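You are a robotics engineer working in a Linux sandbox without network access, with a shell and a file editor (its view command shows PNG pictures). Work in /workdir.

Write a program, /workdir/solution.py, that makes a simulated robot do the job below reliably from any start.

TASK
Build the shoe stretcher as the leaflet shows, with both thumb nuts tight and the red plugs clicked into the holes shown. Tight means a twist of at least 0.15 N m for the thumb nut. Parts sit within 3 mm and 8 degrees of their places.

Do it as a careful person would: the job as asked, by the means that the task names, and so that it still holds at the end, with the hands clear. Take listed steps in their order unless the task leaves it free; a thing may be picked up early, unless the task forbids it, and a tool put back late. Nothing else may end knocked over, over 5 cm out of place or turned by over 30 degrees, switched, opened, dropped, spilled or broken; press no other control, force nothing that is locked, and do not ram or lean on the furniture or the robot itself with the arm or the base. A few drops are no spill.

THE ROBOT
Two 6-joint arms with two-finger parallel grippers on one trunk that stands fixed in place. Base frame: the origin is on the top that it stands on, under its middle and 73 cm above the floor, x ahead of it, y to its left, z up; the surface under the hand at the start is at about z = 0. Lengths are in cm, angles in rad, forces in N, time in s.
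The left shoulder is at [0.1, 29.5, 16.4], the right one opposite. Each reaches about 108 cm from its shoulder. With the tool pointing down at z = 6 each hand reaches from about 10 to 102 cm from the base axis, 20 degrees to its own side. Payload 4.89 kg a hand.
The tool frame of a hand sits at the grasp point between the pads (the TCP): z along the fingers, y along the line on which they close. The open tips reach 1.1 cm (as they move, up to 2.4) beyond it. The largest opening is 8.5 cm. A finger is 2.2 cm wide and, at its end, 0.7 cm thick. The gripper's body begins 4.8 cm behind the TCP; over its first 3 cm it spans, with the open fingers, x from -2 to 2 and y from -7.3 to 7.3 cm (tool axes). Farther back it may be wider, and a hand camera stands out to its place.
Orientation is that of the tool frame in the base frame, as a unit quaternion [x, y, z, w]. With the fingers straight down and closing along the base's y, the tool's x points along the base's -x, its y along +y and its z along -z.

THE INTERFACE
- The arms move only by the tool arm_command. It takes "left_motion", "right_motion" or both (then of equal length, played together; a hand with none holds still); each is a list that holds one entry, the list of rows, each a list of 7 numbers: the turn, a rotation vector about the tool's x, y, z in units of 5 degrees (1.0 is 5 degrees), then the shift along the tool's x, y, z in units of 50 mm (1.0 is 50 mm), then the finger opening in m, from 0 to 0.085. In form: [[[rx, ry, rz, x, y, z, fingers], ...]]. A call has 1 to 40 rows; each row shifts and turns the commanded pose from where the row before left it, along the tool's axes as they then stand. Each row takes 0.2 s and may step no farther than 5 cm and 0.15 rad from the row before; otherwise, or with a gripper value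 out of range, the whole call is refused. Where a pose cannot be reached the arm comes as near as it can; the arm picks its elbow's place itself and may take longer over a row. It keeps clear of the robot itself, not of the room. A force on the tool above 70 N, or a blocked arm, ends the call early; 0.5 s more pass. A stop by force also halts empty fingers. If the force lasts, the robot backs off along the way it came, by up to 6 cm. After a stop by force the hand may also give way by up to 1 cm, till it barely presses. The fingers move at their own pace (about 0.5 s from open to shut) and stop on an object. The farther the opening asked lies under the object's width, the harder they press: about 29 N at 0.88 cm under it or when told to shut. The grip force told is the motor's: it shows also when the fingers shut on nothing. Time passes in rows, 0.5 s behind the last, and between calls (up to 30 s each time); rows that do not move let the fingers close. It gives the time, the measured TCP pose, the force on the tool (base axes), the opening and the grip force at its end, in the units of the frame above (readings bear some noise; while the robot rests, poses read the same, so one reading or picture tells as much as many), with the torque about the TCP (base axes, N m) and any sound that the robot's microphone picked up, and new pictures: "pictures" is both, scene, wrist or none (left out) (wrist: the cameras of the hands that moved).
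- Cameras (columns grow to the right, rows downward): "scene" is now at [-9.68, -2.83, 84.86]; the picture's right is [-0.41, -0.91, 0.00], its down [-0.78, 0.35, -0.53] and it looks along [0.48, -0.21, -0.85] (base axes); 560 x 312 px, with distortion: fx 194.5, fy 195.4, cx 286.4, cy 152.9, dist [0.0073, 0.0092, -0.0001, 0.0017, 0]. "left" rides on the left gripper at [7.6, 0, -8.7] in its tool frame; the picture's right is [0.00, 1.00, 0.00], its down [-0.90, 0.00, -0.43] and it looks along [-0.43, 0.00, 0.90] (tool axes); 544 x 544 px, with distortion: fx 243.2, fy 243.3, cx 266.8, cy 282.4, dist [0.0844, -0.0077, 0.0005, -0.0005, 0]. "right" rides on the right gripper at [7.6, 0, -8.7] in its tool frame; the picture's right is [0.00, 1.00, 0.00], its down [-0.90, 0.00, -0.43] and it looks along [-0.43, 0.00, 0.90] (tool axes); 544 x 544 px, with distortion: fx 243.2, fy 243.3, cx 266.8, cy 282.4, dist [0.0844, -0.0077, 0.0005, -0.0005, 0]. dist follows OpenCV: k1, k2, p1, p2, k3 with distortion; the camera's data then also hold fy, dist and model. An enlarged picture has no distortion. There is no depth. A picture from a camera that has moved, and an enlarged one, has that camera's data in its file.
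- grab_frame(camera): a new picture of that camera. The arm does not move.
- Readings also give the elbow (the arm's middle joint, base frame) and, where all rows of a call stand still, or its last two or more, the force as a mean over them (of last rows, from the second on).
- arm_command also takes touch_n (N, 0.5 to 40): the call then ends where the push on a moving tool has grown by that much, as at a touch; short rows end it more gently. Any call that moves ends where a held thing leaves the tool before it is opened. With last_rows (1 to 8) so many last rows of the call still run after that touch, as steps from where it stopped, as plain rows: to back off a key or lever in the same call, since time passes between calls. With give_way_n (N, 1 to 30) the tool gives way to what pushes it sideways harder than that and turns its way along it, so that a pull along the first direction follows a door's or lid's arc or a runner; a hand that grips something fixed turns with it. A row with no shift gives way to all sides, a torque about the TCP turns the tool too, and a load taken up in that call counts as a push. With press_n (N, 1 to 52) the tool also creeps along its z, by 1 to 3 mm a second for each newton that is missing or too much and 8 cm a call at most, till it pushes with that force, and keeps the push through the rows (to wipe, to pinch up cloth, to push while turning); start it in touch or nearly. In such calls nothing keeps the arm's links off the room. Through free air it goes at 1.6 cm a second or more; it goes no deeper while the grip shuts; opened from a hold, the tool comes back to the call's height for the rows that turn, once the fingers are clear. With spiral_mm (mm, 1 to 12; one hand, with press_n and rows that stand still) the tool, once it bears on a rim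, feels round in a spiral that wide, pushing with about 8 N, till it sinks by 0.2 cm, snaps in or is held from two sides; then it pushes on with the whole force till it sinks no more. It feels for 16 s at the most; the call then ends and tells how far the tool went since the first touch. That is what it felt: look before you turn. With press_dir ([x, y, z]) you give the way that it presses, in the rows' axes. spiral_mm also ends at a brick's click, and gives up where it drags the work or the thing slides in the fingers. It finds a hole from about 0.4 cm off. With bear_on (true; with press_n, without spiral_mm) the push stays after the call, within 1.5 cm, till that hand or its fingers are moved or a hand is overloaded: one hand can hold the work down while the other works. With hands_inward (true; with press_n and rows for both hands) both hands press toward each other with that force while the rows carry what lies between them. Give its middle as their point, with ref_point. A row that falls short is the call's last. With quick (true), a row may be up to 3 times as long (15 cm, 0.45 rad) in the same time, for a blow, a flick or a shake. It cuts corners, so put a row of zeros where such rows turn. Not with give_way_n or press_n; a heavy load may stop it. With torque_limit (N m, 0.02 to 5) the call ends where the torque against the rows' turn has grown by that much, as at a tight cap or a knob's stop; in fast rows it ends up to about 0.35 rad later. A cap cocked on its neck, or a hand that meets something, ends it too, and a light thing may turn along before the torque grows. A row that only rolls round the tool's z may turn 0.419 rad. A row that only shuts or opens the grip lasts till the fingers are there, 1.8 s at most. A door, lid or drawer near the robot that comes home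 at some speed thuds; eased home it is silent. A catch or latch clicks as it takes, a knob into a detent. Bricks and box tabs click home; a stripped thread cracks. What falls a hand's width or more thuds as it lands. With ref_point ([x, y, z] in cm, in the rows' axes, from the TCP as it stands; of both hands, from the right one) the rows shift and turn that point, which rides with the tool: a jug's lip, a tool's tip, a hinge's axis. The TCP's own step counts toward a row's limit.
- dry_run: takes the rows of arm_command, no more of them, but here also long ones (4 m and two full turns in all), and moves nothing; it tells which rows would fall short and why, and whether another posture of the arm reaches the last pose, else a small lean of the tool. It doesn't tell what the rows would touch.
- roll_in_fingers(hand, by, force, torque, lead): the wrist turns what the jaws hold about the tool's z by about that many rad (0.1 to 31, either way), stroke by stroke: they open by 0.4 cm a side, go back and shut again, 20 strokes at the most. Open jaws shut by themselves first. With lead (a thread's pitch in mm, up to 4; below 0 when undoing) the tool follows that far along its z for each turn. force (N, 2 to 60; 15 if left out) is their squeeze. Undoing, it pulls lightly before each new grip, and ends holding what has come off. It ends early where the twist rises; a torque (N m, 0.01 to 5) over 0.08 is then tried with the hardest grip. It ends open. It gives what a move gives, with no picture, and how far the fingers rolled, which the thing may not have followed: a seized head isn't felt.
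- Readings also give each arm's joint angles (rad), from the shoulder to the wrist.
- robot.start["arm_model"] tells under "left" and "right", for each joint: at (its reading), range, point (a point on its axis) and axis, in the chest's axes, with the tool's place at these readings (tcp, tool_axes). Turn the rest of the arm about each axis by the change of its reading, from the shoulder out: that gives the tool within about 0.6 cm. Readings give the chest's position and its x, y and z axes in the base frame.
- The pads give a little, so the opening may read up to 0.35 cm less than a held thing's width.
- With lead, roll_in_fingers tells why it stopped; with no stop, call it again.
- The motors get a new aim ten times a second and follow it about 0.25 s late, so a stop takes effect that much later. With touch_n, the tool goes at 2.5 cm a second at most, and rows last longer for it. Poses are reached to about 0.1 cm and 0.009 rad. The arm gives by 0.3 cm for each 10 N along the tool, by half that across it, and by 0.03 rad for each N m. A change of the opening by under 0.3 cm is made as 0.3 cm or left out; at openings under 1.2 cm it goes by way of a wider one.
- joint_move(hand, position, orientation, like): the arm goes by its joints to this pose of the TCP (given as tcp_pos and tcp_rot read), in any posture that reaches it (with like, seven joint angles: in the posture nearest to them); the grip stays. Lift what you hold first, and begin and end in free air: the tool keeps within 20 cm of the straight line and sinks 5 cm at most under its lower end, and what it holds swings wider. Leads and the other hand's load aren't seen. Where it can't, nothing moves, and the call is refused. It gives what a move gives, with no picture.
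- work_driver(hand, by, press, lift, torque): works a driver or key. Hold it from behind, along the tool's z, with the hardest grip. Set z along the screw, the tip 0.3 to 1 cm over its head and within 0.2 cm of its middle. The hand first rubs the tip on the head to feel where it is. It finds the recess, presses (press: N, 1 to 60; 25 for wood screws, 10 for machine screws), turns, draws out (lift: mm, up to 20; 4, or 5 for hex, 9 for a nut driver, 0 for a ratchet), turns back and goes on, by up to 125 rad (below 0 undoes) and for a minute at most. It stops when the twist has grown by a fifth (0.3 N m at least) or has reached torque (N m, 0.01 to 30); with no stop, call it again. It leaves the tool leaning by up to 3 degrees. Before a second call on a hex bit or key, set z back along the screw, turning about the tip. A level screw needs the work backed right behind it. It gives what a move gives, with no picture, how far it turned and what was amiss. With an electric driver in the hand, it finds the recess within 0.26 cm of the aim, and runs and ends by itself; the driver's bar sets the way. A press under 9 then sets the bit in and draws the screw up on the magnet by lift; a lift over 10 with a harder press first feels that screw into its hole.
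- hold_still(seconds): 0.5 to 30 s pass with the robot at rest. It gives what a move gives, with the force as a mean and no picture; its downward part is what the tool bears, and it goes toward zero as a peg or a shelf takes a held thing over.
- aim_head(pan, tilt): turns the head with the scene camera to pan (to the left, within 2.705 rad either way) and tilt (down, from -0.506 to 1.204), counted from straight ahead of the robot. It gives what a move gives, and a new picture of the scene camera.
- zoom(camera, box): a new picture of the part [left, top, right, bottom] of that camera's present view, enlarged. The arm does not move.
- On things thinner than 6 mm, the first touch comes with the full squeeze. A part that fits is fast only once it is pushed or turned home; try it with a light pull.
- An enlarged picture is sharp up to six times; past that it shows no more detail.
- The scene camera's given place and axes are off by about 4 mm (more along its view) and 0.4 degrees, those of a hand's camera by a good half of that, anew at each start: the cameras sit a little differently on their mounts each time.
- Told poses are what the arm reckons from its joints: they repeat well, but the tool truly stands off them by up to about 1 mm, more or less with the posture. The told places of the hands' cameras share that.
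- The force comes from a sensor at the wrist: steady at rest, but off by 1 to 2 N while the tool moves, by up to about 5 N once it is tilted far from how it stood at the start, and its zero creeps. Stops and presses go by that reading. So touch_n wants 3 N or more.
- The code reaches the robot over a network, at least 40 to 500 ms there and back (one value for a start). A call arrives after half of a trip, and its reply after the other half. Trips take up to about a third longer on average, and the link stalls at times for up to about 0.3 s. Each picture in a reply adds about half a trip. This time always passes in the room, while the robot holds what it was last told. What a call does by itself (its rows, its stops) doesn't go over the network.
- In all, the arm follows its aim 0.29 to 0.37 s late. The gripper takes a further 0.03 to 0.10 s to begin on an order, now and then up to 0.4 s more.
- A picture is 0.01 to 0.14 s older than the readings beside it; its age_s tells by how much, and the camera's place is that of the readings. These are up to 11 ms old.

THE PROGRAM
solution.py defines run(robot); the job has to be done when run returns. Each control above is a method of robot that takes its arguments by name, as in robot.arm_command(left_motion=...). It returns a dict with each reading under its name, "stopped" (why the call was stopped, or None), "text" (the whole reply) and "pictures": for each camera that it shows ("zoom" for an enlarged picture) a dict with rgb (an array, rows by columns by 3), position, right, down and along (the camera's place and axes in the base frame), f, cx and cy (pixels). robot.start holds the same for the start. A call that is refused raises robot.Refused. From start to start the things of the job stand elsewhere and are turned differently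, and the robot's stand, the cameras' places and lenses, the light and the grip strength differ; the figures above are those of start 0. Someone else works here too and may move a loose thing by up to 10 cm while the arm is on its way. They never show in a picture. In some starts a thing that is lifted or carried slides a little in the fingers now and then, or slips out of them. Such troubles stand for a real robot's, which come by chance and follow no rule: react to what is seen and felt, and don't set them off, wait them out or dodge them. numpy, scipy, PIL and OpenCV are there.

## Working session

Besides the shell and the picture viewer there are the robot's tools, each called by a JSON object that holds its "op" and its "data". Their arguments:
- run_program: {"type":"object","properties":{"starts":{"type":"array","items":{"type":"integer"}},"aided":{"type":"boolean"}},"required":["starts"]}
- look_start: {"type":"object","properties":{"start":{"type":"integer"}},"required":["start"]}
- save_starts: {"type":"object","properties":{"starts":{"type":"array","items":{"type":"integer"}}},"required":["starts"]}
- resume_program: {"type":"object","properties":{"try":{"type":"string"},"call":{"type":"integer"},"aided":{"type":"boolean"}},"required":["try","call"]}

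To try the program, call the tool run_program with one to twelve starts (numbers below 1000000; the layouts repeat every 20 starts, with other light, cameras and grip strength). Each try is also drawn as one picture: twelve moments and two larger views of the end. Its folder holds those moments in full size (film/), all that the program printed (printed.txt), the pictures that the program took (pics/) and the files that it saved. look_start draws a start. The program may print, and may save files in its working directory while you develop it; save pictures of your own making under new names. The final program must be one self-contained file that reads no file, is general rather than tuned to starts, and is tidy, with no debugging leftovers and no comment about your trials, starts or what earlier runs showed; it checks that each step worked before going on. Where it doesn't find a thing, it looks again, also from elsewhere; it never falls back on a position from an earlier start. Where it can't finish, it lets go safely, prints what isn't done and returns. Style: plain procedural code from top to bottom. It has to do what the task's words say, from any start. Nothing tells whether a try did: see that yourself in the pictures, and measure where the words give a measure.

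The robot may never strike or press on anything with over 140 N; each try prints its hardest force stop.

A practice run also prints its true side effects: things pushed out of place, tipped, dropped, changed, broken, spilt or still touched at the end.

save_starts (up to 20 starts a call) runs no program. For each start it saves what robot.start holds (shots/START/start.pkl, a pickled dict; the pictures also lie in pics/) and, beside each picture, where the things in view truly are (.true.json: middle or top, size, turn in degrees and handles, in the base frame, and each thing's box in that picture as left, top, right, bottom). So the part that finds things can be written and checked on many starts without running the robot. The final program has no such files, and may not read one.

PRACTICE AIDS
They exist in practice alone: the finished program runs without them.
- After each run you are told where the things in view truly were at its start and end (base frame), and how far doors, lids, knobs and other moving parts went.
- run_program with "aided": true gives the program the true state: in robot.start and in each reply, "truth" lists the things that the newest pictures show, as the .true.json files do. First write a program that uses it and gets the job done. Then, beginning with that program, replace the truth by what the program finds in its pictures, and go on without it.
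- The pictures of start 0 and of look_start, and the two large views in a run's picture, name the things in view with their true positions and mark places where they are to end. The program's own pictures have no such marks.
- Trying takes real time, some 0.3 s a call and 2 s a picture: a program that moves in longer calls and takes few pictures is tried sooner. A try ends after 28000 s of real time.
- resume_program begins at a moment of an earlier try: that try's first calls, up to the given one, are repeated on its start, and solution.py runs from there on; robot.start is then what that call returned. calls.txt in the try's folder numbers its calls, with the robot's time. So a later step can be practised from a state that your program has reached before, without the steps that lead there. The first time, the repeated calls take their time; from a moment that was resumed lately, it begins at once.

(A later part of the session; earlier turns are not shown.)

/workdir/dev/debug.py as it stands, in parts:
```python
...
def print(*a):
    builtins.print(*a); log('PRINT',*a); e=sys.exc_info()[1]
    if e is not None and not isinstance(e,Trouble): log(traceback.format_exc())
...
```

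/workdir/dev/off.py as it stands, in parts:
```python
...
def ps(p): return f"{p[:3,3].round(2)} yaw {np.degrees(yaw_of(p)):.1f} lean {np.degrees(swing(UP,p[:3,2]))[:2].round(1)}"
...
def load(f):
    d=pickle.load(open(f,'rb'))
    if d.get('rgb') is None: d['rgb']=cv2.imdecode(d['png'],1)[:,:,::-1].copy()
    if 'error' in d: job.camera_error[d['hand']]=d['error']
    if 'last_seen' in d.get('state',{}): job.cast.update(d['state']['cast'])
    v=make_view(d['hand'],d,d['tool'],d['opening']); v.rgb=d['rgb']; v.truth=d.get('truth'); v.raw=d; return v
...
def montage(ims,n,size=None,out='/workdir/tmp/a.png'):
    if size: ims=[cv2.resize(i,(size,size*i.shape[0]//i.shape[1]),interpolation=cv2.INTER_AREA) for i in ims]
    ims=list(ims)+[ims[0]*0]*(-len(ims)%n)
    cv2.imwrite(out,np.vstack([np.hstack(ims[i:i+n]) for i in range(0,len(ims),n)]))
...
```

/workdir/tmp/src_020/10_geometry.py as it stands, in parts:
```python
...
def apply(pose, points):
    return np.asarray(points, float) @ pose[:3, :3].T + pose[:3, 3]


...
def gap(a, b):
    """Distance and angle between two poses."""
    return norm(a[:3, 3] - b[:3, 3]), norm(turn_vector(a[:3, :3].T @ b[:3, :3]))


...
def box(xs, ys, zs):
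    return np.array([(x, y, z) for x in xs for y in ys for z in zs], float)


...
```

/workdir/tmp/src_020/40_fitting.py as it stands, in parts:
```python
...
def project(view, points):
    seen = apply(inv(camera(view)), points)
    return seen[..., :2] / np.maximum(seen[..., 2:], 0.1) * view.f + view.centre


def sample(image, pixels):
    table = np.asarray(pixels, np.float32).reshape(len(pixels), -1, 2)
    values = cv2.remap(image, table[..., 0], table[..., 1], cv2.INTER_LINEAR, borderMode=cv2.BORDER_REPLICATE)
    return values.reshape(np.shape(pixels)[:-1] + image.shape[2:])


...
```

```bash
cd /workdir && cat src/70_handling.py
```

```text
# ---------------------------------------------------------------- taking and setting down

STEEPEST = 1.15


def grip_on(name, yaw, pitch=0.0):
    """A tool pose on a part, and how far the fingertips reach past the spot that they grip."""
    kind = kind_of(name)
    depth = kind.depth + 0.35 * abs(np.sin(pitch))
    return pointing_down(kind.contact, yaw, pitch) @ frame(UP * (depth - tip_reach(kind.width))), depth


def lean_of(pose):
    return np.arccos(np.clip(-pose[2, 2], -1, 1))


def strain(hand, pose):
    """How awkward a tool pose is for an arm."""
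    return (lean_and_yaw(hand, pose)[1] / np.pi) ** 2 + lean_of(pose) ** 2


def tightness(space):
    """The cost of leaving only that much space around the gripper."""
    return 3 * max(0, 0.7 - space)


def usual_holds(name, pose):
    """The ways to hold a part by its usual sides: its pose as then counted, the tool's pose on it and so on."""
    kind = kind_of(name)
    for twin, yaw, pitch in product(twins(name, pose), kind.yaws, np.arange(-9, 10) * 0.26):
        grip, depth = grip_on(name, yaw, pitch)
        yield Record(pose=twin, grip=grip, contact=kind.contact, width=kind.width, depth=depth, pitch=pitch,
                     cost=0.6 * kind.yaws.index(yaw) + 4 * abs((twin @ grip)[2, 1]))


def fitting_holds(name, pose):
    """Those of the usual holds in which a part can be fitted."""
    return (hold for hold in usual_holds(name, pose) if abs(hold.pitch) <= kind_of(name).steepest)


def odd_holds(name, pose):
    """The ways to hold a part from above by any two sides that face away from each other."""
    model, middle = model_of(name), apply(pose, model_of(name).skin.mean(0))
    points = np.vstack([model.skin, model.point, model.point])
    normals = np.vstack([model.skin_normal, model.n1, model.n2])
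    for yaw, pitch, ahead in product(np.arange(24) * np.pi / 12, (0, 0.4, -0.4, 0.8, -0.8), (0, 0.7, -0.7)):
        axes = inv(pose) @ pointing_down(middle, yaw, pitch) @ frame([ahead, 0, 0])
        x, y, z = apply(inv(axes), points).T
        between, outward = np.abs(x) < 1, normals @ axes[:3, 1]
        low, high = y[between].min().round(1), y[between].max().round(1)
        sides = [z[between & (abs(y - end) < 0.2) & (sign * outward > 0.94)] for end, sign in [(low, -1), (high, 1)]]
        if high - low < 6.5 and all(map(len, sides)):
            top, bottom = max(map(min, sides)), min(map(max, sides))
            spot = axes @ frame([0, (low + high) / 2, min(top + 0.3, (top + bottom) / 2)])
            off_centre = norm(((pose @ spot)[:3, 3] - middle)[:2])
            if bottom > top - 0.2 and off_centre < 2:
                yield Record(pose=pose, grip=spot @ frame(UP * (0.7 - tip_reach(high - low))), contact=spot[:3, 3],
                             width=high - low, depth=0.7,
                             cost=0.25 * (high - low) + off_centre + 20 * (1 - outward[between].max()))


def all_holds(name, pose):
    return chain(usual_holds(name, pose), odd_holds(name, pose))


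def with_room(name, hold):
    """Raises a hold and narrows its opening until the gripper has room; tells whether that can be done."""
    lowest = hold.pose @ hold.grip
    outline = np.vstack([gripper_model(hold.width + spare, True).corners for spare in (0, 1.8)])
    floor = min(0.05, floor_gap(apply(lowest, outline)))
    for rise in np.array([0.05, 0.2, 0.35, 0.47]) - floor:
        depth = hold.depth + rise * lowest[2, 2]
        if rise > 1 or depth < 0.06:
            break
        spaces = [(room(above(lowest, rise), hold.width + spare, name), spare) for spare in (1.8, 1.1, 0.5)]
        if costs := [(1.8 - spare + tightness(space), spare) for space, spare in spaces if space > 0.02]:
            cost, spare = min(costs)
            hold.grip, hold.opening, hold.depth = inv(hold.pose) @ above(lowest, rise), hold.width + spare, depth
            hold.cost += cost + 2 * (rise + floor)
            return True
    return False


def count_alike(pose, poses):
    return sum(np.less(gap(pose, earlier), (1.5, 0.2)).all() for earlier in poses)


def choose_hold(hand, name, pose, goals, holds):
    """The best of the holds on a part that also brings it to one of the goals, or None."""
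    plans, missed = [], []
    for hold in holds(name, pose):
        ends = [goal for goal in goals if max(lean_of(hold.pose @ hold.grip), lean_of(goal @ hold.grip)) < STEEPEST]
        if ends and with_room(name, hold):
            taking, ends = hold.pose @ hold.grip, sorted(ends, key=lambda goal: strain(hand, goal @ hold.grip))
            clear = (goal for goal in ends if keeps_clear(hand, goal @ hold.grip, hold.width + 0.6))
            if ends := list(islice(clear, 3)):
                hold.cost += strain(hand, taking) + 2 * lean_of(taking) ** 2 + 4 * lean_of(ends[0] @ hold.grip)
                plans.append((hold.cost + 2 * count_alike(taking, job.tried), hold, taking, ends))
    for _, hold, taking, ends in sorted(plans, key=lambda plan: plan[0]):
        if not count_alike(taking, missed) and can_reach(hand, taking):
            for hold.goal in ends:
                if can_reach(hand, taking, above(hold.goal @ hold.grip, 0.8)):
                    return hold
        missed.append(taking)
    return None


def check_loads():
    """Checks that the held parts are still between the fingers; if not, notes where they fell."""
    for hand, load in job.load.items():
        slipped = f"({hand} hand): the held thing left" in (job.reading["stopped"] or "")
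        if load and (slipped or width(hand) < load.width - 0.5):
            job.last_seen[load.name], job.load[hand] = middle_of(load.name, held(hand)), None
            raise Trouble(f"the {load.name} is not in the fingers")


def held(hand):
    """The pose of the part that a hand holds."""
    return tool(hand) @ job.load[hand].pose


def look_in_hand(hand):
    """Measures how the held part sits in the fingers; it may have slid down or pivoted there."""
    load = job.load[hand]
    view = close_up(hand, load.name, held(hand), 0.8)
    pivot, best = flat(apply(view.tool, UP * 1.8), np.arctan2(-view.tool[0, 1], view.tool[1, 1])), (None, 0.0)
    for pitch in (0, 0.08, -0.08, 0.16, -0.16, 0.25, -0.25, 0.35, -0.35):
        start = pivot @ tipped(pitch) @ inv(pivot) @ held(hand)
        best = max(best, fit(model_of(load.name), start, [view], IN_HAND, pivot=pivot), key=lambda result: result[1])
        if best[1] > 0.65:
            break
    if best[1] < 0.35:
        raise Trouble(f"the {load.name} sits badly in the fingers")
    load.pose = inv(view.tool) @ best[0]


def take(hand, name, goals, holds):
    """Grips a part so that it can be brought to one of the goals, and lifts it. Gives that goal.

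    For a shallow hold the fingertips go down until they touch what the part lies on.
    """
    model, first = model_of(name), inspect(hand, name)
    hold = choose_hold(hand, name, job.poses[name], goals, holds)
    if not hold:
        raise Unreachable(f"the {hand} hand has no hold on the {name}")
    job.tried.append(taking := hold.pose @ hold.grip)
    job.opening[hand], fingers = hold.opening, gripper_model(hold.width).corners
    over = min(apply(hold.pose, model.corners)[:, 2].max() - apply(taking, fingers)[:, 2].min() + 0.7, 3.5)
    lower(hand, above(taking, over))
    second, pose = close_up(hand, name, hold.pose, 1.5), hold.pose
    if shade_match(second, model, pose, things(name))[1] > 0.25:
        score, pose = judge([first, second], name, pose, ANYHOW)
        if min(score, judge([second], name, pose, LYING, 0.15)[0]) < LIKELY:
            raise Trouble(f"the {name} has moved")
    pose = min(twins(name, level_off(name, pose)), key=lambda twin: gap(twin, hold.pose)[1])
    taking = above(pose @ hold.grip, max(0, 0.03 - floor_gap(apply(pose @ hold.grip, fingers))))
    settle(hand, above(taking, over))
    if slide(hand, UP * (taking[2, 3] - tool(hand)[2, 3]), 0.5, touch_n=6) and gap(tool(hand), taking)[0] > 0.3:
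        raise Trouble(f"the fingers met something at the {name}")
    if hold.depth < 0.17:
        sink(hand, 0.5)
    in_hand = inv(tool(hand)) @ pose
    in_hand[1, 3] -= apply(in_hand, hold.contact)[1]
    job.load[hand] = Record(name=name, pose=in_hand, width=hold.width, origin=job.poses.pop(name))
    set_fingers(hand, hold.width - 1.2)
    slide(hand, UP * 1.5, 0.4)
    lift(hand)
    look_in_hand(hand)
    return hold.goal


def carry(hand, pose):
    """Brings the held part to a pose in free air."""
    travel(hand, pose @ inv(job.load[hand].pose))


def let_go(hand, spare):
    """Opens the fingers and lifts the hand; a finger that lies under the part is drawn out first."""
    job.poses[job.load[hand].name], job.load[hand] = held(hand), None
    set_fingers(hand, width(hand) + spare)
    if abs(tool(hand)[2, 1]) > 0.3:
        slide(hand, -3 * tool(hand)[:3, 2], 0.5)
    lift(hand)


def set_down(hand, pose):
    """Lowers the held part until it rests, and lets go."""
    goal = pose @ inv(job.load[hand].pose)
    travel(hand, at_height(goal, TRAVEL_HEIGHT))
    sink(hand, TRAVEL_HEIGHT - goal[2, 3] + 0.4)
    let_go(hand, 1.2)


def free_places(name, attitude):
    """Poses in which a part could rest on the board in that attitude, the roomiest first."""
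    model = model_of(name)
    others = np.vstack([apply(pose, thing.skin) for thing, pose in things(name)[1:]])[:, :2]
    spots = [apply(job.board, [x, y, 0]) for x in (-7, -2, 3) for y in range(-26, 27, 4)]
    spots.sort(key=lambda spot: 0.1 * norm(spot - [32, 0, 0]) - min(norm(others - spot[:2], axis=1).min(), 12))
    for spot, yaw in product(spots[:6], np.arange(8) * np.pi / 4):
        pose = resting(name, flat(spot, yaw) @ attitude @ frame(-model.middle))
        if norm(apply(pose, model.corners)[:, None, :2] - others, axis=2).min() > 2:
            yield pose


def lay_out(hands, name, goals, turn_over):
    """Moves a part to a free spot: much as it lies, or turned over into the best rest that can be had.

    In an odd hold it may be let go short of that rest, to tip into it.
    """
    pose, ways = job.poses[name], [(all_holds, 0), (odd_holds, 0.58)]
    for hand in hands:
        park(hand)
    swings = [swing(pose[:3, :3] @ rest[2, :3] + 1e-4, UP) for rest in kind_of(name).rests]
    for tilt, (holds, short), hand in product(swings if turn_over else sorted(swings, key=norm), ways, hands):
        attitude = frame(rotation=turn(unit(tilt) * max(0, norm(tilt) - short)) @ pose[:3, :3])
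        places = list(free_places(name, attitude))
        if choose_hold(hand, name, pose, places, holds):
            handy = (place for place in places[:24] if choose_hold(hand, name, place, goals, fitting_holds))
            for choice in filter(None, [list(islice(handy, 10)), places]):
                with suppress(Unreachable):
                    set_down(hand, take(hand, name, choice, holds))
                    lose(name)
                    return
    raise Trouble(f"neither hand can take the {name}")


def pick_up(name, goals):
    """Takes a part so that it can be brought to one of the goals, laying it out first if need be. Gives the hand."""
    for turn_over in (False, True, True, True, True):
        hands = [nearer := nearer_hand(middle_of(name, pose_of(name))), other(nearer)]
        for hand in hands:
            with suppress(Unreachable):
                take(hand, name, goals, fitting_holds)
                return hand
        lay_out(hands, name, goals, turn_over)
    raise Trouble(f"the {name} does not come to lie well")


def put_aside(hand):
    """Sets the held part down as it hangs in the fingers: on a free spot, or else where it came from."""
    load = job.load[hand]
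    lift(hand)
    places = free_places(load.name, frame(rotation=held(hand)[:3, :3]))
    set_down(hand, next((pose for pose in places if can_reach(hand, pose @ inv(load.pose))), load.origin))


# ---------------------------------------------------------------- fitting parts to the stretcher

def locate(hand, point, others=()):
    """Measures the stretcher around a point of it. Gives the picture, or None if it does not show the stretcher."""
    view = photograph(hand, around(apply(pose_of("spindle"), point), 6.5))
    pose, quality = fit(job.stretcher, job.poses["spindle"], [view], RESTING, [*things("spindle"), *others], 0.8)
    if quality < 0.4:
        return None
    job.poses["spindle"] = level_off("spindle", pose)
    return view


def sight_seat(hand, seat, carrier):
    """Looks past the held part at its seat. Gives the seat's pose as the part that bears it tells it."""
    load, target = job.load[hand], job.poses["spindle"] @ seat
    hover = at_height(target @ inv(load.pose), TRAVEL_HEIGHT)
    poses = [shifted(hover, (target[:3, 3] - apply(hover, [ahead, aside, 0])) * [1, 1, 0])
             for ahead in (6, 2) for aside in (5.5, -5.5)]
    for pose in islice((pose for pose in [*poses, hover] if can_reach(hand, pose)), 2):
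        travel(hand, pose)
        blockers = [(model_of(load.name), held(hand))]
        if view := locate(hand, seat[:3, 3], blockers):
            spindle, base = job.poses["spindle"], job.seats.get(carrier, np.eye(4))
            blockers += [(model_of(name), spindle @ place) for name, place in job.seats.items() if name != carrier]
            seen, _ = fit(MODELS[carrier], spindle @ base, [view], [0.1, 0.1, 0.02, 0.005, 0.005, 0.015],
                          blockers + things("spindle"), 0.12)
            return level_off(carrier, seen) @ inv(base) @ seat
    raise Trouble("the stretcher is not where it was")


def align(hand, point, target):
    """Creeps until a point of the held part is straight over the target."""
    for _ in range(8):
        error = (target - apply(held(hand), point)) * [1, 1, 0]
        if norm(error) < 0.04:
            return
        creep(hand, error * 0.6)


def press(hand, forces, **options):
    """Presses straight down with one force after the other, until a click is heard."""
    for force in forces:
        if not job.clicked:
            downward = [float(value) for value in -tool(hand)[2, :3]]
            command(hand, still_rows(hand, 5), press_n=force, press_dir=downward, **options)


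def ease_down(hand, target):
    """Lowers the held part to a pose; held up, it feels for its hole or is turned out. Gives the height left."""
    kind = kind_of(job.load[hand].name)

    def height():
        return held(hand)[2, 3] - target[2, 3]

    sink(hand, height() + 0.2)
    for options in ({}, {"spiral_mm": 4}):
        if height() > kind.home and not kind.swerve:
            press(hand, [8], **options)
    for _ in range(3):
        if kind.swerve and kind.home < height() < kind.entry / 2:
            move(hand, above(held(hand), 0.3) @ flat([0, 0, 0], kind.swerve) @ inv(job.load[hand].pose))
            sink(hand, height() + 0.2)
    return height()


def put_on(hand, seat, carrier):
    """Brings the held part over its seat (a pose on the spindle) and lowers it on, as far as it goes freely."""
    load = job.load[hand]
    kind = kind_of(load.name)

    def awkward(twin):
        pose = job.poses["spindle"] @ twin @ inv(load.pose)
        return strain(hand, pose) + tightness(room(above(pose, 0.5), kind.width + 0.8))

    for miss in [(0, 0), (0, 0), (0.15, 0), (-0.15, 0), (0, 0.15), (0, -0.15)]:
        chosen = next((twin for twin in sorted(twins(load.name, seat), key=awkward)
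                       if can_reach(hand, above(job.poses["spindle"] @ twin @ inv(load.pose), 0.8))), None)
        if chosen is None:
            raise Trouble(f"the {hand} hand cannot reach the seat of the {load.name}")
        target = sight_seat(hand, chosen, carrier)
        carry(hand, above(target, kind.entry + 1.5))
        look_in_hand(hand)
        hover = above(target, kind.entry + 0.3 + 0.9 * np.sin(lean_of(tool(hand))))
        for _ in range(3):
            settle(hand, hover @ inv(load.pose))
            look_in_hand(hand)
            if gap(held(hand), hover)[1] < (0.06 if is_round(load.name) else 0.014):
                break
        align(hand, UP * kind.lead_in, target[:3, 3] + [*miss, 0])
        height = ease_down(hand, target)
        if height < kind.home:
            return
        slide(hand, UP * (kind.entry + 0.6 - height), 0.4)
    raise Trouble(f"the {load.name} does not go on")


def is_seated(name, seat, play):
    """Whether a part, as last seen, sits on its seat or at most play above it."""
    pose = pose_of(name)
    pose = inv(pose_of("spindle") @ seat) @ pose
    x, y, z = middle_of(name, pose) - model_of(name).middle
    if is_round(name):
        straight = norm(swing(UP, pose[:3, 2])) < 0.2
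    else:
        straight = min(norm(six(twin)[3:]) for twin in twins(name, pose)) < 0.1
    return straight and np.hypot(x, y) < 0.45 and -0.4 < z < play + 0.3


def install(name, seat, spare, play=0.0, forces=(), carrier="spindle"):
    """Fetches a part, lowers and presses it onto its seat and lets go, unless it is there already. Gives the hand."""
    if job.retries:
        lose(name)
        pose_of(name)
        inspect(hand := nearer_hand(apply(pose_of("spindle"), seat[:3, 3])), "spindle")
        if is_seated(name, seat, play):
            return hand
    job.clicked = False
    hand = pick_up(name, twins(name, job.poses["spindle"] @ seat))
    put_on(hand, seat, carrier)
    if forces and lean_of(tool(hand)) < 0.2:
        press(hand, forces)
        slide(hand, UP * 0.1, 0.1)
    let_go(hand, spare)
    return hand


def shows_seated(hand, name, seat, play):
    """Whether a picture from where the hand is shows a part on its seat, or at most play above it."""
    job.poses[name] = above(job.poses["spindle"] @ seat, play / 2)
    view = locate(hand, middle_of(name, seat))
    if not view:
        return False
    score, job.poses[name] = judge([view], name, above(job.poses["spindle"] @ seat, play / 2), SEATED, 0.6)
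    return score > LIKELY and is_seated(name, seat, play)


def check_seat(hand, name, seat, play=0.0):
    """Looks whether a part sits on its seat; where it does not seem to, again from other sides."""
    if not shows_seated(hand, name, seat, play):
        inspect(hand, "spindle")
        stops = islice(look_round(hand, name, job.poses["spindle"] @ seat), 3)
        if not any(shows_seated(hand, name, seat, play) for _ in stops):
            raise Trouble(f"the {name} does not sit in its place")


def press_on(hand, point, forces):
    """Presses on a point of the stretcher with shut fingers. Gives how far above it they stayed."""
    job.opening[hand] = 0.0
    poses = [job.poses["spindle"] @ pointing_down(point + UP * tip_reach(0), yaw) for yaw in np.arange(4) * np.pi / 2]
    poses.sort(key=lambda pose: strain(hand, pose) + tightness(room(above(pose, 0.8), 0.0)))
    pose = first_in_reach(hand, poses)
    lower(hand, above(pose, 1.5))
    sink(hand, 2)
    press(hand, forces)
    height = tool(hand)[2, 3] - pose[2, 3]
    slide(hand, UP, 0.3)
    job.opening[hand] = 6.0
    lift(hand)
    return height
```

```bash
cd /workdir && cat src/80_task.py; cat dev/debug.py dev/quick.py dev/drop.py dev/off.py dev/ed.py
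```

```text
# ---------------------------------------------------------------- the steps of the leaflet

PARTS = ["spindle", "left half", "right half", "plate", "nut 1", "nut 2", "heel", "plug 1", "plug 2", "plug 3"]
THREAD = 0.8


def find_parts():
    """The parts that are easiest to tell are searched for first, as each one found is left out after that."""
    survey(["plug 1", "plug 2", "plug 3", "spindle", "left half", "right half", "block", "heel", "plate",
            "nut 1", "nut 2"])
    for name in PARTS:
        pose_of(name)


def spindle_place():
    """Where on the board the stretcher has room to be built, toe to the right; None if it can stay where it is."""
    loose = np.vstack([apply(pose, model.skin) for model, pose in things("spindle")[1:]])
    footprint = np.vstack([box((BUTT_X, -3), (-1.6, 1.6), [0]), box((-2, TOE_X), (-4.4, 4.4), [0])])

    def cost(pose):
        x, y, _ = apply(inv(pose), loose).T
        space = min(np.hypot(np.maximum(abs(x - middle) - length, 0), np.maximum(abs(y) - wide, 0)).min()
                    for middle, length, wide in [(5.5, 8, 4.4), (5, 2, 6.5), (-9.2, 2.5, 4.5), (-16, 2.3, 3.5)])
        overhang = (np.abs(apply(inv(job.board) @ pose, footprint)[:, :2]) - job.board_size).max()
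        askew = wrap(yaw_of(pose) - yaw_of(job.board) + np.pi / 2)
        return (2 * max(0, 1.8 - space) ** 2 + 5 * max(0, overhang + 1) + 4 * askew ** 2 + 5000 * (1 - pose[2, 2])
                + 0.01 * (pose[0, 3] - 30) ** 2 + 0.003 * (pose[1, 3] + 4) ** 2)

    places = [job.board @ flat([x, y, BOARD_TOP], askew - np.pi / 2)
              for x in np.arange(-10, 8, 1.0) for y in np.arange(-16, 17, 1.5) for askew in np.arange(-3, 4) * 0.12]
    best = min(places, key=cost)
    return None if cost(job.poses["spindle"]) < cost(best) + 1.5 else best


def lay_spindle():
    if job.retries:
        lose("spindle")
        find("spindle")
    goal = spindle_place()
    if goal is not None:
        hand = pick_up("spindle", [goal])
        carry(hand, shifted(held(hand), (middle_of("spindle", goal) - middle_of("spindle", held(hand))) * [1, 1, 0]))
        set_down(hand, goal)
        job.poses["spindle"] = goal
        inspect(hand, "spindle")
        if gap(job.poses["spindle"], goal)[0] > 2:
            raise Trouble("the spindle is not where it was to be laid")


def fit_half(name, side):
    """The toe is turned out by a hair on the way down, so that it clears the brass wedge."""
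    seat = frame([0, side * STUD_Y, SEAT])
    hand = install(name, seat @ flat([0, 0, 0], side * 0.009), 0.35)
    if press_on(hand, apply(seat, [5.6, side * 0.2, TOE_TOP]), [12]) > 0.28:
        raise Trouble(f"the {name} does not go down onto its front pin")
    check_seat(hand, name, seat)
    add_to_stretcher(name, seat)


def fit_plate():
    seat = frame([0, 0, SEAT + HUMP])
    check_seat(install("plate", seat, 0.8), "plate", seat)
    add_to_stretcher("plate", seat)


def hold_knob():
    """The left hand grips the spindle's knob, leaning away from the studs."""
    inspect("left", "spindle")
    poses = [job.poses["spindle"] @ pointing_down(KNOB, yaw, pitch) @ frame([0, 0, 0.6 - tip_reach(3)])
             for yaw, pitch in [(0, 0.4), (np.pi, -0.5), (0, 0.25), (np.pi, -0.3), (np.pi, 0)]]
    grip = first_in_reach("left", [pose for pose in poses if room(pose, 4.4, "spindle") > 0.2])
    job.opening["left"] = 4.4
    lower("left", above(grip, 3))
    settle("left", above(grip, 3))
    if slide("left", -UP * 3, 0.5, touch_n=6):
        raise Trouble("the fingers met something at the knob")
    set_fingers("left", 2.2)
    if not 2.5 < width("left") < 3.4:
        raise Trouble("the knob is not in the fingers")


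def run_down():
    """The right hand rolls the nut between its fingers until that stops turning."""
    for _ in range(6):
        job.reading = job.robot.roll_in_fingers(hand="right", by=31, force=15, torque=0.25, lead=1.0)
        if "twist" in (job.reading["stopped"] or ""):
            return
    raise Trouble("the nut does not come to a stop")


def twist_tight():
    """The right hand twists the nut on in small steps until its wrist feels well over the twist that is asked."""
    set_fingers("right", 1.1)
    for _ in range(12):
        command("right", rows_along("right", [np.eye(4), flat([0, 0, 0], 0.035)]) + still_rows("right", 3))
        if job.reading["right_wrist_torque"][2] > 0.23:
            return
    raise Trouble("the nut does not get tight")


def fit_nut(name, side):
    """Starts a nut on its stud; the right hand tightens it while the left one holds the knob."""
    seat = frame([0, side * STUD_Y, SEAT + HUMP + PLATE_THICK])
    check_seat(install(name, seat, 0.9, THREAD), name, seat, THREAD)
    hold_knob()
    grip, _ = grip_on(name, 0)
    poses = [twin @ grip for twin in twins(name, job.poses["spindle"] @ seat)]
    seated = min(poses, key=lambda pose: strain("right", pose) + tightness(room(pose, 3.3, name)))
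    job.opening["right"] = 3.3
    travel("right", at_height(seated, TRAVEL_HEIGHT))
    if not shows_seated("right", name, seat, THREAD):
        raise Trouble(f"{name} is not to be seen on its stud")
    pose = shifted(seated, job.poses[name][:3, 3] - (seated @ inv(grip))[:3, 3])
    settle("right", above(pose, 1.5))
    if slide("right", -UP * 1.5, 0.5, touch_n=6):
        raise Trouble(f"the fingers met something at {name}")
    run_down()
    slide("right", UP * ((job.poses["spindle"] @ seat @ grip)[2, 3] - tool("right")[2, 3]), 0.3, touch_n=6)
    twist_tight()
    for hand, opening in [("right", 3.3), ("left", 4.4)]:
        set_fingers(hand, opening)
        lift(hand)
    check_seat("right", name, seat)
    add_to_stretcher(name, seat)


def fit_heel():
    seat = frame([HEEL_PIN_X, 0, SEAT])
    check_seat(install("heel", seat, 1.2, forces=[10]), "heel", seat)
    add_to_stretcher("heel", seat)


def fit_plug(name, side, number):
    """A plug is pushed home in the grip; where the hand leans or that fails, with the fingertips."""
    x, y = PLUG_HOLES[number]
    seat, play, forces = frame([x, side * (STUD_Y + y), SEAT + TOE_TOP]), 0.6, (10, 20, 30, 40, 50)
    hand = install(name, seat, 0.9, play, forces, "left half" if side > 0 else "right half")
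    if not job.clicked:
        check_seat(hand, name, seat, play)
        press_on(hand, apply(seat, [0, 0, 1.34]), forces)
    if not job.clicked:
        raise Trouble(f"{name} does not click in")
    check_seat(hand, name, seat, play / 2)
    add_to_stretcher(name, seat)


def clear_hands():
    """Sets down what the hands hold, lets go and lifts them clear."""
    for hand in HANDS:
        with suppress(Exception):
            if job.load[hand]:
                put_aside(hand)
        with suppress(Exception):
            if job.load[hand]:
                sink(hand, tool(hand)[2, 3])
                let_go(hand, 1.2)
        if job.reading[hand + "_grasp_force"] > 5:
            set_fingers(hand, width(hand) + 0.9)
        lift(hand)


def attempt(step, *details):
    """Does a step, starting it afresh after a trouble."""
    for retries in range(8):
        job.retries = retries
        try:
            return step(*details)
        except Exception as trouble:
            print(f"{step.__name__}: {trouble}")
            clear_hands()
    raise Trouble(f"{step.__name__} failed again and again")


def begin(robot):
    job.robot, job.reading, job.clicked = robot, robot.start, False
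    job.opening, job.load = dict.fromkeys(HANDS, 8.5), dict.fromkeys(HANDS)
    job.cast, job.camera_error = {}, dict.fromkeys(HANDS, np.eye(4))
    job.mount = {hand: inv(tool(hand)) @ told_camera(robot.start["pictures"][hand]) for hand in HANDS}
    job.arm_base = {hand: np.array(robot.start["arm_model"][hand]["point"][0][:2]) for hand in HANDS}
    job.poses, job.last_seen, job.tried, job.seats, job.stretcher = {}, {}, [], {}, MODELS["spindle"]
    for hand in HANDS:
        move(hand, at_height(tool(hand), 38), pointing_down([42, SIDE[hand] * 27, 38]))


def run(robot):
    begin(robot)
    try:
        for hand in ("right", "left"):
            attempt(tune_camera, hand)
        attempt(find_parts)
        marks = attempt(read_leaflet)
        attempt(lay_spindle)
        attempt(fit_half, "left half", 1)
        attempt(fit_half, "right half", -1)
        attempt(fit_plate)
        attempt(fit_nut, "nut 1", 1)
        attempt(fit_nut, "nut 2", -1)
        attempt(fit_heel)
        for number, mark in enumerate(marks, 1):
            attempt(fit_plug, f"plug {number}", *mark)
        print("The stretcher is built.")
    except Trouble as trouble:
        print(f"Stopped, as {trouble}. Not fitted: {', '.join(name for name in PARTS[1:] if name not in job.seats)}.")
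    for hand in HANDS:
        move(hand, *route(hand, tool(hand), rest_pose(hand)))

# ================================================================ development hooks
import builtins, pickle, time, os, traceback, sys
_log=open('log.txt','w')
def log(*a): builtins.print(*a,file=_log,flush=True)
def print(*a):
    builtins.print(*a); log('PRINT',*a); e=sys.exc_info()[1]
    if e is not None and not isinstance(e,Trouble): log(traceback.format_exc())
np.set_printoptions(precision=2,suppress=True,linewidth=200)
def ps(p): return 'None' if p is None else f"{p[:3,3].round(2)} yaw {np.degrees(yaw_of(p)):.1f} lean {np.degrees(swing(UP,p[:3,2]*np.sign(p[2,2])))[:2].round(1)}{' FLIP' if p[2,2]<0 else ''}"
def ds(p): v=six(p); return f"{v[:3].round(2)} {np.degrees(v[3:]).round(1)}"
DBG=Record(n=0,calls=0,truth={},pics=0,save=True,quiet=0,t0=time.time(),known={},dry=0)
try: DBG.start=int(os.getcwd().split('start')[-1].split('_')[0])
except Exception: DBG.start=0
class Spy:
    def __init__(s,r): s.r=r; s.start=r.start; s.Refused=r.Refused; s.note(r.start)
    def note(s,o):
        if o.get('truth'): DBG.last_truth=o['truth']
    def __getattr__(s,name):
        def f(**k):
            DBG.calls+=1; o=getattr(s.r,name)(**k); s.note(o)
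            if name=='zoom': return o
            if name=='dry_run':
                DBG.dry+=1
                if 'fall short' in o['text']: log(f'   #{DBG.calls} dry',o['text'][:130].replace('\n',' '))
                return o
            hs=[h for h in HANDS if h+'_motion' in k or k.get('hand')==h]
            opt={a:(np.round(b,2).tolist() if a=='press_dir' else b) for a,b in k.items() if 'motion' not in a}
            for h in hs:
                q=frame(o[h+'_tcp_pos'],Rotation.from_quat(o[h+'_tcp_rot']).as_matrix())
                log(f"   #{DBG.calls} t{o['t']:.0f} {h[0].upper()} {name if name!='arm_command' else len(k[h+'_motion'][0])} {opt or ''} {q[:3,3]} y{np.degrees(yaw_of(q[:3,:3]@DOWN)):.1f} F{o.get(h+'_mean force') or o[h+'_force']} T{o[h+'_wrist_torque']} w{o[h+'_grip_width']} g{o[h+'_grasp_force']}",(o['stopped'] or '').replace('the force on the tool changed by as much as was asked','TOUCH').split(';')[0][:160])
            extra=[l for l in o['text'].split('\n') if not any(l.startswith(p) for p in ('t:','left_','right_','chest','head','truth','left joints','right joints','stopped in row'))]
            if extra: log('      >',' | '.join(extra)[:500])
            return o
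        return f
_make_view=make_view
def make_view(hand,picture,tool_pose,opening):
    v=_make_view(hand,picture,tool_pose,opening); DBG.pics+=1; v.id=DBG.pics; v.rgb=picture['rgb']
    v.raw=dict(picture,hand=hand,opening=opening,tool=tool_pose,mount=job.mount[hand],error=job.camera_error[hand].copy(),truth=getattr(DBG,'last_truth',None),
        state={k:getattr(job,k,None) for k in ('poses','seats','cast','board','board_size','leaflet','load','last_seen','arm_base')})
    if DBG.save:
        r=dict(v.raw); r['rgb']=None; r['png']=cv2.imencode('.jpg',v.rgb[:,:,::-1],[cv2.IMWRITE_JPEG_QUALITY,97,cv2.IMWRITE_JPEG_SAMPLING_FACTOR,cv2.IMWRITE_JPEG_SAMPLING_FACTOR_444])[1]; pickle.dump(r,open(f'v{v.id:03d}.pkl','wb'))
    return v
def overlay(v,m,pose,blockers=(),text=''):
    im=v.rgb[:,:,::-1].copy()
    for u in project(v,apply(pose,m.point[visible_edges(v,m,pose,blockers)])): cv2.circle(im,(int(round(u[0])),int(round(u[1]))),1,(0,255,0),-1)
    cv2.putText(im,text,(4,16),0,0.5,(0,255,255)); return im
TRUTH={'stretcher spindle':('spindle',[-4.5,0,2.95]),'left wooden toe half':('left half',[5.7,.35,2.1]),'right wooden toe half':('right half',[5.7,-.35,2.1]),'wooden heel block':('heel',[-.2,0,2.05]),'brass hinge plate':('plate',[0,0,.15]),'thumb nut':('nut',[0,0,.7]),'red bunion plug':('plug',[0,0,.2])}
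def truth_of(v,kind,p):
    c=[(np.array(t['centre'])-apply(p,TRUTH[t['name']][1]),t) for t in v.raw['truth'] or [] if TRUTH.get(t['name'],[0])[0]==kind]
    if not c: return ''
    d,t=min(c,key=lambda a:norm(a[0])); return f" | true-fit {d.round(2)} yaw {t['yaw']} tilt {t['tilt']}"
def note_fit(tag,model,pose,p,q,views,blockers):
    name=([n for n,m in MODELS.items() if m is model]+['spindle'])[0]; DBG.n+=1
    log(f'  {tag}{DBG.n:03d} v{[v.id for v in views]} {name} q {q:.2f} {ps(p)} | moved {ds(inv(pose)@p)}'+truth_of(views[-1],name,p))
    if DBG.save: cv2.imwrite(f'f{DBG.n:03d}.jpg',np.hstack([overlay(v,model,p,blockers,f'{DBG.n} {name} {q:.2f}') for v in views[:3]]),[cv2.IMWRITE_JPEG_QUALITY,85])
_fit=fit
def fit(model,pose,views,spread,blockers=(),*a,**k):
    p,q=_fit(model,pose,views,spread,blockers,*a,**k)
    if not DBG.quiet: note_fit('fit',model,pose,p,q,views,blockers)
    return p,q
_judge=judge
def judge(views,name,pose,spread,reach=0.9,others=()):
    DBG.quiet+=1
    try: q,p=_judge(views,name,pose,spread,reach,others)
    finally: DBG.quiet-=1
    if not DBG.quiet: note_fit('jdg',model_of(name),pose,p,q,views,[*things(name),*others])
    return q,p
_search=search
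def search(views,name,*a):
    DBG.quiet+=1; t=time.time()
    try: r=_search(views,name,*a)
    finally: DBG.quiet-=1
    log(f'  search v{[v.id for v in views]} {name} ({time.time()-t:.0f}s):',' ; '.join(f'{s:.2f} {ps(p)}' for s,p in r[:3]),truth_of(views[-1],name.rstrip(' 123'),r[0][1]) if r else '')
    if r and len(views)>1: note_fit('best',model_of(name),r[0][1],r[0][1],r[0][0],views,things(name))
    return r
def _traced(f):
    def g(*a,**k):
        log(f'== {f.__name__}',*[x for x in a if isinstance(x,(str,int))],f'[{time.time()-DBG.t0:.0f}s]'); r=f(*a,**k)
        if r is not None and not isinstance(r,Record): log(f'   <- {f.__name__}',ps(r) if getattr(r,'shape',0)==(4,4) else str(r).replace('\n','')[:150] if f.__name__!='calibrate' else f'{ds(job.camera_error[a[0]])} {ps(r[0])} misfit {r[1]:.2f}')
        return r
    g.__name__=f.__name__; return g
for _n in 'survey read_leaflet tune_camera calibrate lay_spindle spindle_place fit_half fit_plate fit_nut fit_heel fit_plug take put_on find inspect check_seat press_on hold_knob run_down twist_tight set_down clear_hands lay_out sight_seat put_aside poke'.split():
    if _n in globals(): globals()[_n]=_traced(globals()[_n])
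_run=run
def run(robot):
    try: _run(Spy(robot))
    except Exception: log(traceback.format_exc()); raise
    finally: log('END',f'[{time.time()-DBG.t0:.0f}s]',DBG.calls,'calls',DBG.dry,'dry')

_choose=choose_hold
def choose_hold(hand,name,pose,goals,holds):
    t=time.time(); r=_choose(hand,name,pose,goals,holds)
    log(f'   choose_hold {holds.__name__} {hand} {name} at {ps(pose)} {len(goals)} goals ({time.time()-t:.0f}s) ->', r and f'tool {ps(r.pose@r.grip)} w {r.width:.1f} open {r.opening:.1f} goal tool {ps(r.goal@r.grip)}')
    return r

def fit_nut(name, side):
    log('== fit_nut (quick)',name)
    seat = frame([0, side * STUD_Y, SEAT + HUMP + PLATE_THICK])
    check_seat(install(name, seat, 0.9, THREAD), name, seat, THREAD)
    add_to_stretcher(name, above(seat, 0.6))

# forced drops and forced misses (development only)
_rng=np.random.default_rng(DBG.start)
_P={'spindle':0.25,'left half':0.3,'right half':0.3,'plate':0.6,'nut 1':0.4,'nut 2':0.4,'heel':0.7,'plug 1':0.35,'plug 2':0.35,'plug 3':0.35}
DROPS={n:int(_rng.integers(1,4)) for n,p in _P.items() if _rng.random()<p}
MISSES={n:_rng.uniform(0,6.28) for n in _P if n not in DROPS and 'half' not in n and _rng.random()<0.5}
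log('DROPS',DROPS,'MISSES',MISSES)
_travel=travel
def travel(hand,goal):
    load=job.load[hand]
    if load and load.name in DROPS:
        DROPS[load.name]-=1
        if DROPS[load.name]<=0 or load.name=='spindle':
            del DROPS[load.name]
            rows=rows_along(hand,path(hand,route(hand,tool(hand),goal),2.5)); k=int(_rng.integers(1,max(2,len(rows)-1)))
            rows=rows[:k+2]; spin=_rng.normal(size=3)*0.7
            for r in rows[-3:]: r[:3]=[float(a) for a in np.clip(np.array(r[:3])*0.3+spin,-0.95,0.95)]
            for r in rows[-2:]: r[6]=min(0.085,(load.width+1.5)/100)
            rows+=[[0,0,0,0,0,0,rows[-1][6]]]*2+[[0,0,0,0,0,0,job.opening[hand]/100]]*4
            log('PRINT FORCED DROP',load.name)
            command(hand,rows)
    return _travel(hand,goal)
_align=align
def align(hand,point,target):
    name=job.load[hand].name
    if name in MISSES:
        a=MISSES.pop(name); target=target+0.25*np.array([np.cos(a),np.sin(a),0]); log('PRINT FORCED MISS',name)
    return _align(hand,point,target)
_attempt=attempt
def attempt(step,*details):
    for retries in range(5):
        job.retries=retries
        try: return step(*details)
        except Exception as trouble:
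            print(f"{step.__name__}: {trouble}"); clear_hands()
    print('GAVE UP',step.__name__,*details)
    if step.__name__ not in ('fit_nut','fit_heel','fit_plug'): raise Trouble('end')
# offline helpers: exec src, load saved views
import glob,pickle,os,sys,time
for _f in sorted(glob.glob('/workdir/src/*.py')): exec(compile(open(_f).read(),_f,'exec'))
np.set_printoptions(precision=2,suppress=True,linewidth=200)
job.camera_error={h:np.eye(4) for h in HANDS}; job.cast={}; job.retries=0; job.tried=[]; job.last_seen={}
def restore(v):
    st=v.raw['state']; job.board,job.board_size,job.leaflet=st['board'],st['board_size'],st['leaflet']
    job.stretcher=MODELS['spindle']; job.seats={}; job.poses={}
    for n,s in st['seats'].items(): job.poses[n]=s; add_to_stretcher(n,s)
    job.poses=dict(st['poses']); job.load=st['load']
    if st.get('arm_base'): job.arm_base=st['arm_base']
TRUTH={'stretcher spindle':('spindle',[-4.5,0,2.95]),'left wooden toe half':('left half',[5.7,.35,2.1]),'right wooden toe half':('right half',[5.7,-.35,2.1]),'wooden heel block':('heel',[-.2,0,2.05]),'brass hinge plate':('plate',[0,0,.15]),'thumb nut':('nut',[0,0,.7]),'red bunion plug':('plug',[0,0,.2])}
def true_poses(truth):
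    out=[]
    for t in truth:
        if t['name'] in TRUTH:
            n,o=TRUTH[t['name']]; out.append((n,flat(t['centre'],np.radians(t['yaw']))@frame(-np.array(o)),t))
    return out
def ps(p): return f"{p[:3,3].round(2)} yaw {np.degrees(yaw_of(p)):.1f} lean {np.degrees(swing(UP,p[:3,2]))[:2].round(1)}"
def ds(p): v=six(p); return f"{v[:3].round(2)} {np.degrees(v[3:]).round(1)}"
def load(f):
    d=pickle.load(open(f,'rb'))
    if d.get('rgb') is None: d['rgb']=cv2.imdecode(d['png'],1)[:,:,::-1].copy()
    if 'error' in d: job.camera_error[d['hand']]=d['error']
    if 'last_seen' in d.get('state',{}): job.cast.update(d['state']['cast'])
    v=make_view(d['hand'],d,d['tool'],d['opening']); v.rgb=d['rgb']; v.truth=d.get('truth'); v.raw=d; return v
def overlay(v,m,pose,blockers=(),im=None,col=(0,255,0),r=1):
    im=v.rgb[:,:,::-1].copy() if im is None else im
    for u in project(v,apply(pose,m.point[visible_edges(v,m,pose,blockers)])): cv2.circle(im,(int(round(u[0])),int(round(u[1]))),r,col,-1)
    return im
def montage(ims,n,size=None,out='/workdir/tmp/a.png'):
    if size: ims=[cv2.resize(i,(size,size*i.shape[0]//i.shape[1]),interpolation=cv2.INTER_AREA) for i in ims]
    ims=list(ims)+[ims[0]*0]*(-len(ims)%n)
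    cv2.imwrite(out,np.vstack([np.hstack(ims[i:i+n]) for i in range(0,len(ims),n)]))
SURVEYS=sorted(glob.glob('/workdir/runs/007_*')+glob.glob('/workdir/runs/008_*'),key=lambda s:int(s.split('start')[1]))
def sub(path, old, new, count=1):
    path='/workdir/src/'+path if '/' not in path else path
    s=open(path).read()
    assert old in s, (path, old[:60])
    open(path,'w').write(s.replace(old,new,count))
def between(path, a, b, new):
    path='/workdir/src/'+path if '/' not in path else path
    s=open(path).read(); i=s.index(a); j=s.index(b,i) if b else len(s)
    open(path,'w').write(s[:i]+new+s[j:])
```

```bash
cd /workdir && ls shots | head -30; ls shots/0 shots/0/pics; python - <<'E'
import json,glob
for f in sorted(glob.glob('/workdir/shots/0/pics/*.true.json')):
    d=json.load(open(f))
    print(f)
    for t in (d if isinstance(d,list) else d.get('things',d)):
        print('  ',t)
    break
E
ls runs | tail -30
```

```text
0
1
10
11
12
13
14
15
16
17
18
19
2
3
4
5
6
7
8
9
shots/0:
pics
start.pkl

shots/0/pics:
000_left.json
000_left.png
000_left.true.json
000_right.json
000_right.png
000_right.true.json
000_scene.json
000_scene.png
000_scene.true.json
/workdir/shots/0/pics/000_left.true.json
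   {'name': 'stretcher spindle', 'centre': [26.6, -12.7, 4.0], 'size': [27.4, 6.2, 5.9], 'yaw': -176.0, 'tilt': 0, 'foot_top_z': [1.0, 6.9], 'box': [110, -8, 150, 86]}
   {'name': 'left wooden toe half', 'centre': [29.8, 15.9, 3.1], 'size': [15.6, 3.9, 4.2], 'yaw': -86.0, 'tilt': 0, 'foot_top_z': [1.0, 5.2]}
   {'name': 'right wooden toe half', 'centre': [20.2, -22.7, 3.1], 'size': [15.6, 3.9, 4.2], 'yaw': 169.0, 'tilt': 0, 'foot_top_z': [1.0, 5.2]}
   {'name': 'brass hinge plate', 'centre': [42.5, -3.0, 1.9], 'size': [2.8, 6.6, 0.3], 'yaw': -90.0, 'tilt': 0, 'foot_top_z': [1.7, 2.0], 'box': [199, 76, 226, 141]}
   {'name': 'wooden heel block', 'centre': [45.3, -14.3, 3.1], 'size': [5.2, 5.2, 4.1], 'yaw': 77.0, 'tilt': 0, 'foot_top_z': [1.0, 5.1], 'box': [99, 106, 154, 160]}
   {'name': 'thumb nut', 'centre': [35.0, 0.1, 1.7], 'size': [2.3, 2.3, 1.4], 'yaw': -29.0, 'tilt': 0, 'foot_top_z': [1.0, 2.4], 'box': [221, 10, 242, 44]}
   {'name': 'thumb nut', 'centre': [37.4, 18.6, 1.7], 'size': [2.3, 2.3, 1.4], 'yaw': 167.0, 'tilt': 0, 'foot_top_z': [1.0, 2.4], 'box': [375, 38, 400, 69]}
   {'name': 'red bunion plug', 'centre': [40.5, -34.4, 3.0], 'size': [1.7, 1.7, 2.2], 'yaw': -90.0, 'tilt': 0, 'foot_top_z': [1.9, 4.1]}
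   {'name': 'red bunion plug', 'centre': [40.5, -39.0, 3.0], 'size': [1.7, 1.7, 2.2], 'yaw': -90.0, 'tilt': 0, 'foot_top_z': [1.9, 4.1]}
   {'name': 'red bunion plug', 'centre': [40.5, -43.6, 3.0], 'size': [1.7, 1.7, 2.2], 'yaw': -90.0, 'tilt': 0, 'foot_top_z': [1.9, 4.1]}
   {'name': 'drilled plug block', 'centre': [40.5, -39.0, 1.9], 'size': [14.0, 5.0, 1.8], 'yaw': -90.0, 'tilt': 0, 'foot_top_z': [1.0, 2.8], 'box': [-27, 85, -19, 104]}
   {'name': 'stretcher leaflet', 'centre': [60.9, -19.4, 13.3], 'size': [42.0, 19.3, 26.5], 'yaw': -91.0, 'tilt': 0, 'foot_top_z': [0.0, 26.5], 'box': [-22, 173, 253, 400]}
   {'name': 'blue work board', 'centre': [34.5, -13.0, 0.9], 'size': [76.0, 30.0, 1.7], 'yaw': -90.0, 'tilt': 0, 'foot_top_z': [0.0, 1.7], 'box': [-36, -20, 453, 167]}
018_start419
018_start420
018_start421
018_start422
018_start423
019_start414
020_start502
020_start504
020_start505
020_start506
020_start507
020_start508
020_start509
020_start510
020_start511
020_start512
020_start514
020_start517
021_start600
021_start601
021_start602
021_start603
021_start604
021_start605
021_start606
021_start607
021_start608
021_start609
021_start610
021_start611
```

```bash
cd /workdir && grep -n "plate" runs/020_start509/log.txt | head -30; ls runs/020_start509 | head -20; cat dev/mj.py
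```

```text
96:  search v[19] plate (1s): 0.60 [41.15  7.16  1.61] yaw 89.5 lean [-1.7 -0.8] ; 0.49 [41.15  7.16  1.62] yaw 89.5 lean [-1.7 -0.8] ; 0.48 [41.14  7.17  1.64] yaw 89.0 lean [-1.  -0.3] 
97:  search v[20] plate (1s): 0.51 [41.23  7.3   1.47] yaw 86.2 lean [ 2.2 -2. ] ; 0.43 [41.23  7.25  1.52] yaw 86.2 lean [ 2. -2.] ; 0.20 [41.38  6.89  1.55] yaw 104.5 lean [-1.  1.] 
98:  search v[29] plate (2s): 0.67 [41.2   7.17  1.6 ] yaw 88.8 lean [ 0.2 -0.3] ; 0.21 [41.36  6.3   1.59] yaw 112.8 lean [0.8 0.6] ; 0.11 [41.29  6.84  1.7 ] yaw 70.8 lean [0.1 0.1] 
228:== fit_plate [469s]
229:== take left plate [469s]
230:== inspect left plate [469s]
233:  jdg050 v[51] plate q 0.88 [41.16  7.19  1.7 ] yaw 88.6 lean [-0.  0.] | moved [ 0.02  0.04 -0.  ] [ 0.   0.  -0.2]
234:   choose_hold fitting_holds left plate at [41.16  7.19  1.7 ] yaw 88.6 lean [ 0. -0.] 2 goals (1s) -> tool [41.16  7.19  3.73] yaw 178.6 lean [ 0. -0.] FLIP w 2.8 open 4.6 goal tool [31.16 -3.63  7.61] yaw -174.6 lean [-0. -0.] FLIP
237:  jdg051 v[51, 52] plate q 0.85 [41.16  7.2   1.76] yaw -91.3 lean [0.4 0.4] | moved [-0.01  0.    0.06] [-0.4  0.4  0.1]
238:  jdg052 v[52] plate q 0.85 [41.17  7.21  1.74] yaw -91.4 lean [0.3 0.3] | moved [-0.01  0.01 -0.02] [ 0.1 -0.1 -0.1]
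244:  fit053 v[53] plate q 0.93 [41.14  7.28 10.17] yaw -91.4 lean [-0.1 -0.1] | moved [-0.    0.01 -0.09] [ 0.1 -0.1 -0.1]
253:  fit056 v[55] plate q 0.80 [30.95 -3.66  8.55] yaw -84.4 lean [0.2 0.7] | moved [ 0.02 -0.03  0.11] [-0.7  0.2 -0.1]
255:  fit057 v[56] plate q 0.83 [31.05 -3.76  7.11] yaw -84.3 lean [ 0.2 -0.5] | moved [ 0.02  0.08 -0.08] [ 0.7 -0.1  0.1]
265:== check_seat left plate [564s]
267:  jdg059 v[57] plate q 0.77 [30.95 -3.75  5.66] yaw -84.4 lean [-0.1  1. ] | moved [ 0.02 -0.02  0.08] [-1.  -0.   0.2]
calls.txt
f001.jpg
f002.jpg
f003.jpg
f004.jpg
f005.jpg
f006.jpg
f007.jpg
f008.jpg
f009.jpg
f010.jpg
f011.jpg
f012.jpg
f013.jpg
f014.jpg
f015.jpg
f016.jpg
f017.jpg
f018.jpg
f019.jpg
import sys,cv2,numpy as np,pickle,os
run=sys.argv[1]; n=int(sys.argv[2]); size=int(sys.argv[3]); ims=[]
for a in sys.argv[4:]:
    r=run
    if ':' in a: r,a=a.split(':')
    if a[0]=='v': im=cv2.imdecode(pickle.load(open(f'runs/{r}/v{int(a[1:]):03d}.pkl','rb'))['png'],1)
    else: im=cv2.imread(f'runs/{r}/f{int(a):03d}.jpg')
    for k in range(im.shape[1]//im.shape[0]): ims.append(cv2.resize(im[:,k*544:k*544+544],(size,size),interpolation=cv2.INTER_AREA))
ims+=[ims[0]*0]*(-len(ims)%n)
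cv2.imwrite('tmp/a.png',np.vstack([np.hstack(ims[i:i+n]) for i in range(0,len(ims),n)]))
```

```bash
cd /workdir && cat > tmp/stand.py <<'E'
exec(open('/workdir/dev/off.py').read())
ims=[]
for run in ['020_start509','020_start510','020_start505','020_start506']:
    fs=sorted(glob.glob(f'runs/{run}/v*.pkl'))
    first=None
    best=None
    for f in fs:
        d=pickle.load(open(f,'rb'))
        st=d['state']
        if first is None and 'plate' in (st['poses'] or {}): first=st['poses']['plate']
        if first is not None and 'plate' in st['poses']  and 'plate' not in st['seats'] and gap(first,st['poses']['plate'])[0]<1: first=st['poses']['plate']
        if first is not None and ('plate' in st['seats'] or st['load']['left'] or st['load']['right']) and 'right half' in st['seats']:
            v=load(f); px=project(v,apply(first,box((-4,4),(-4,4),[0])))
            if px.min()>0 and px.max()<544:
                s=np.ptp(px,axis=0).max()
                if best is None or s>best[0]: best=(s,f)
    if best is None: continue
    v=load(best[1]); print(run,best,ps(first))
    xs=np.arange(-5,5,0.02)
    g=np.dstack(np.meshgrid(xs,xs,[0],indexing='ij'))
    im=sample(v.rgb[:,:,::-1].copy(),project(v,apply(first,g)))
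    for k in range(0,500,50):
        cv2.line(im,(k,0),(k,8),(0,0,255)); cv2.line(im,(0,k),(8,k),(0,0,255))
    cv2.drawMarker(im,(250,250),(0,255,0))
    ims.append(im)
montage(ims,4,400)
E
OMP_NUM_THREADS=1 python tmp/stand.py
```

```text
020_start509 (np.float64(205.93301953789194), 'runs/020_start509/v065.pkl') [41.16  7.19  1.7 ] yaw 88.6 lean [ 0. -0.]
020_start505 (np.float64(152.97483129118538), 'runs/020_start505/v065.pkl') [40.61  1.7   1.7 ] yaw 87.0 lean [-0. -0.]
020_start506 (np.float64(215.31816836001616), 'runs/020_start506/v065.pkl') [37.01 12.55  1.7 ] yaw 90.5 lean [-0.  0.]
```

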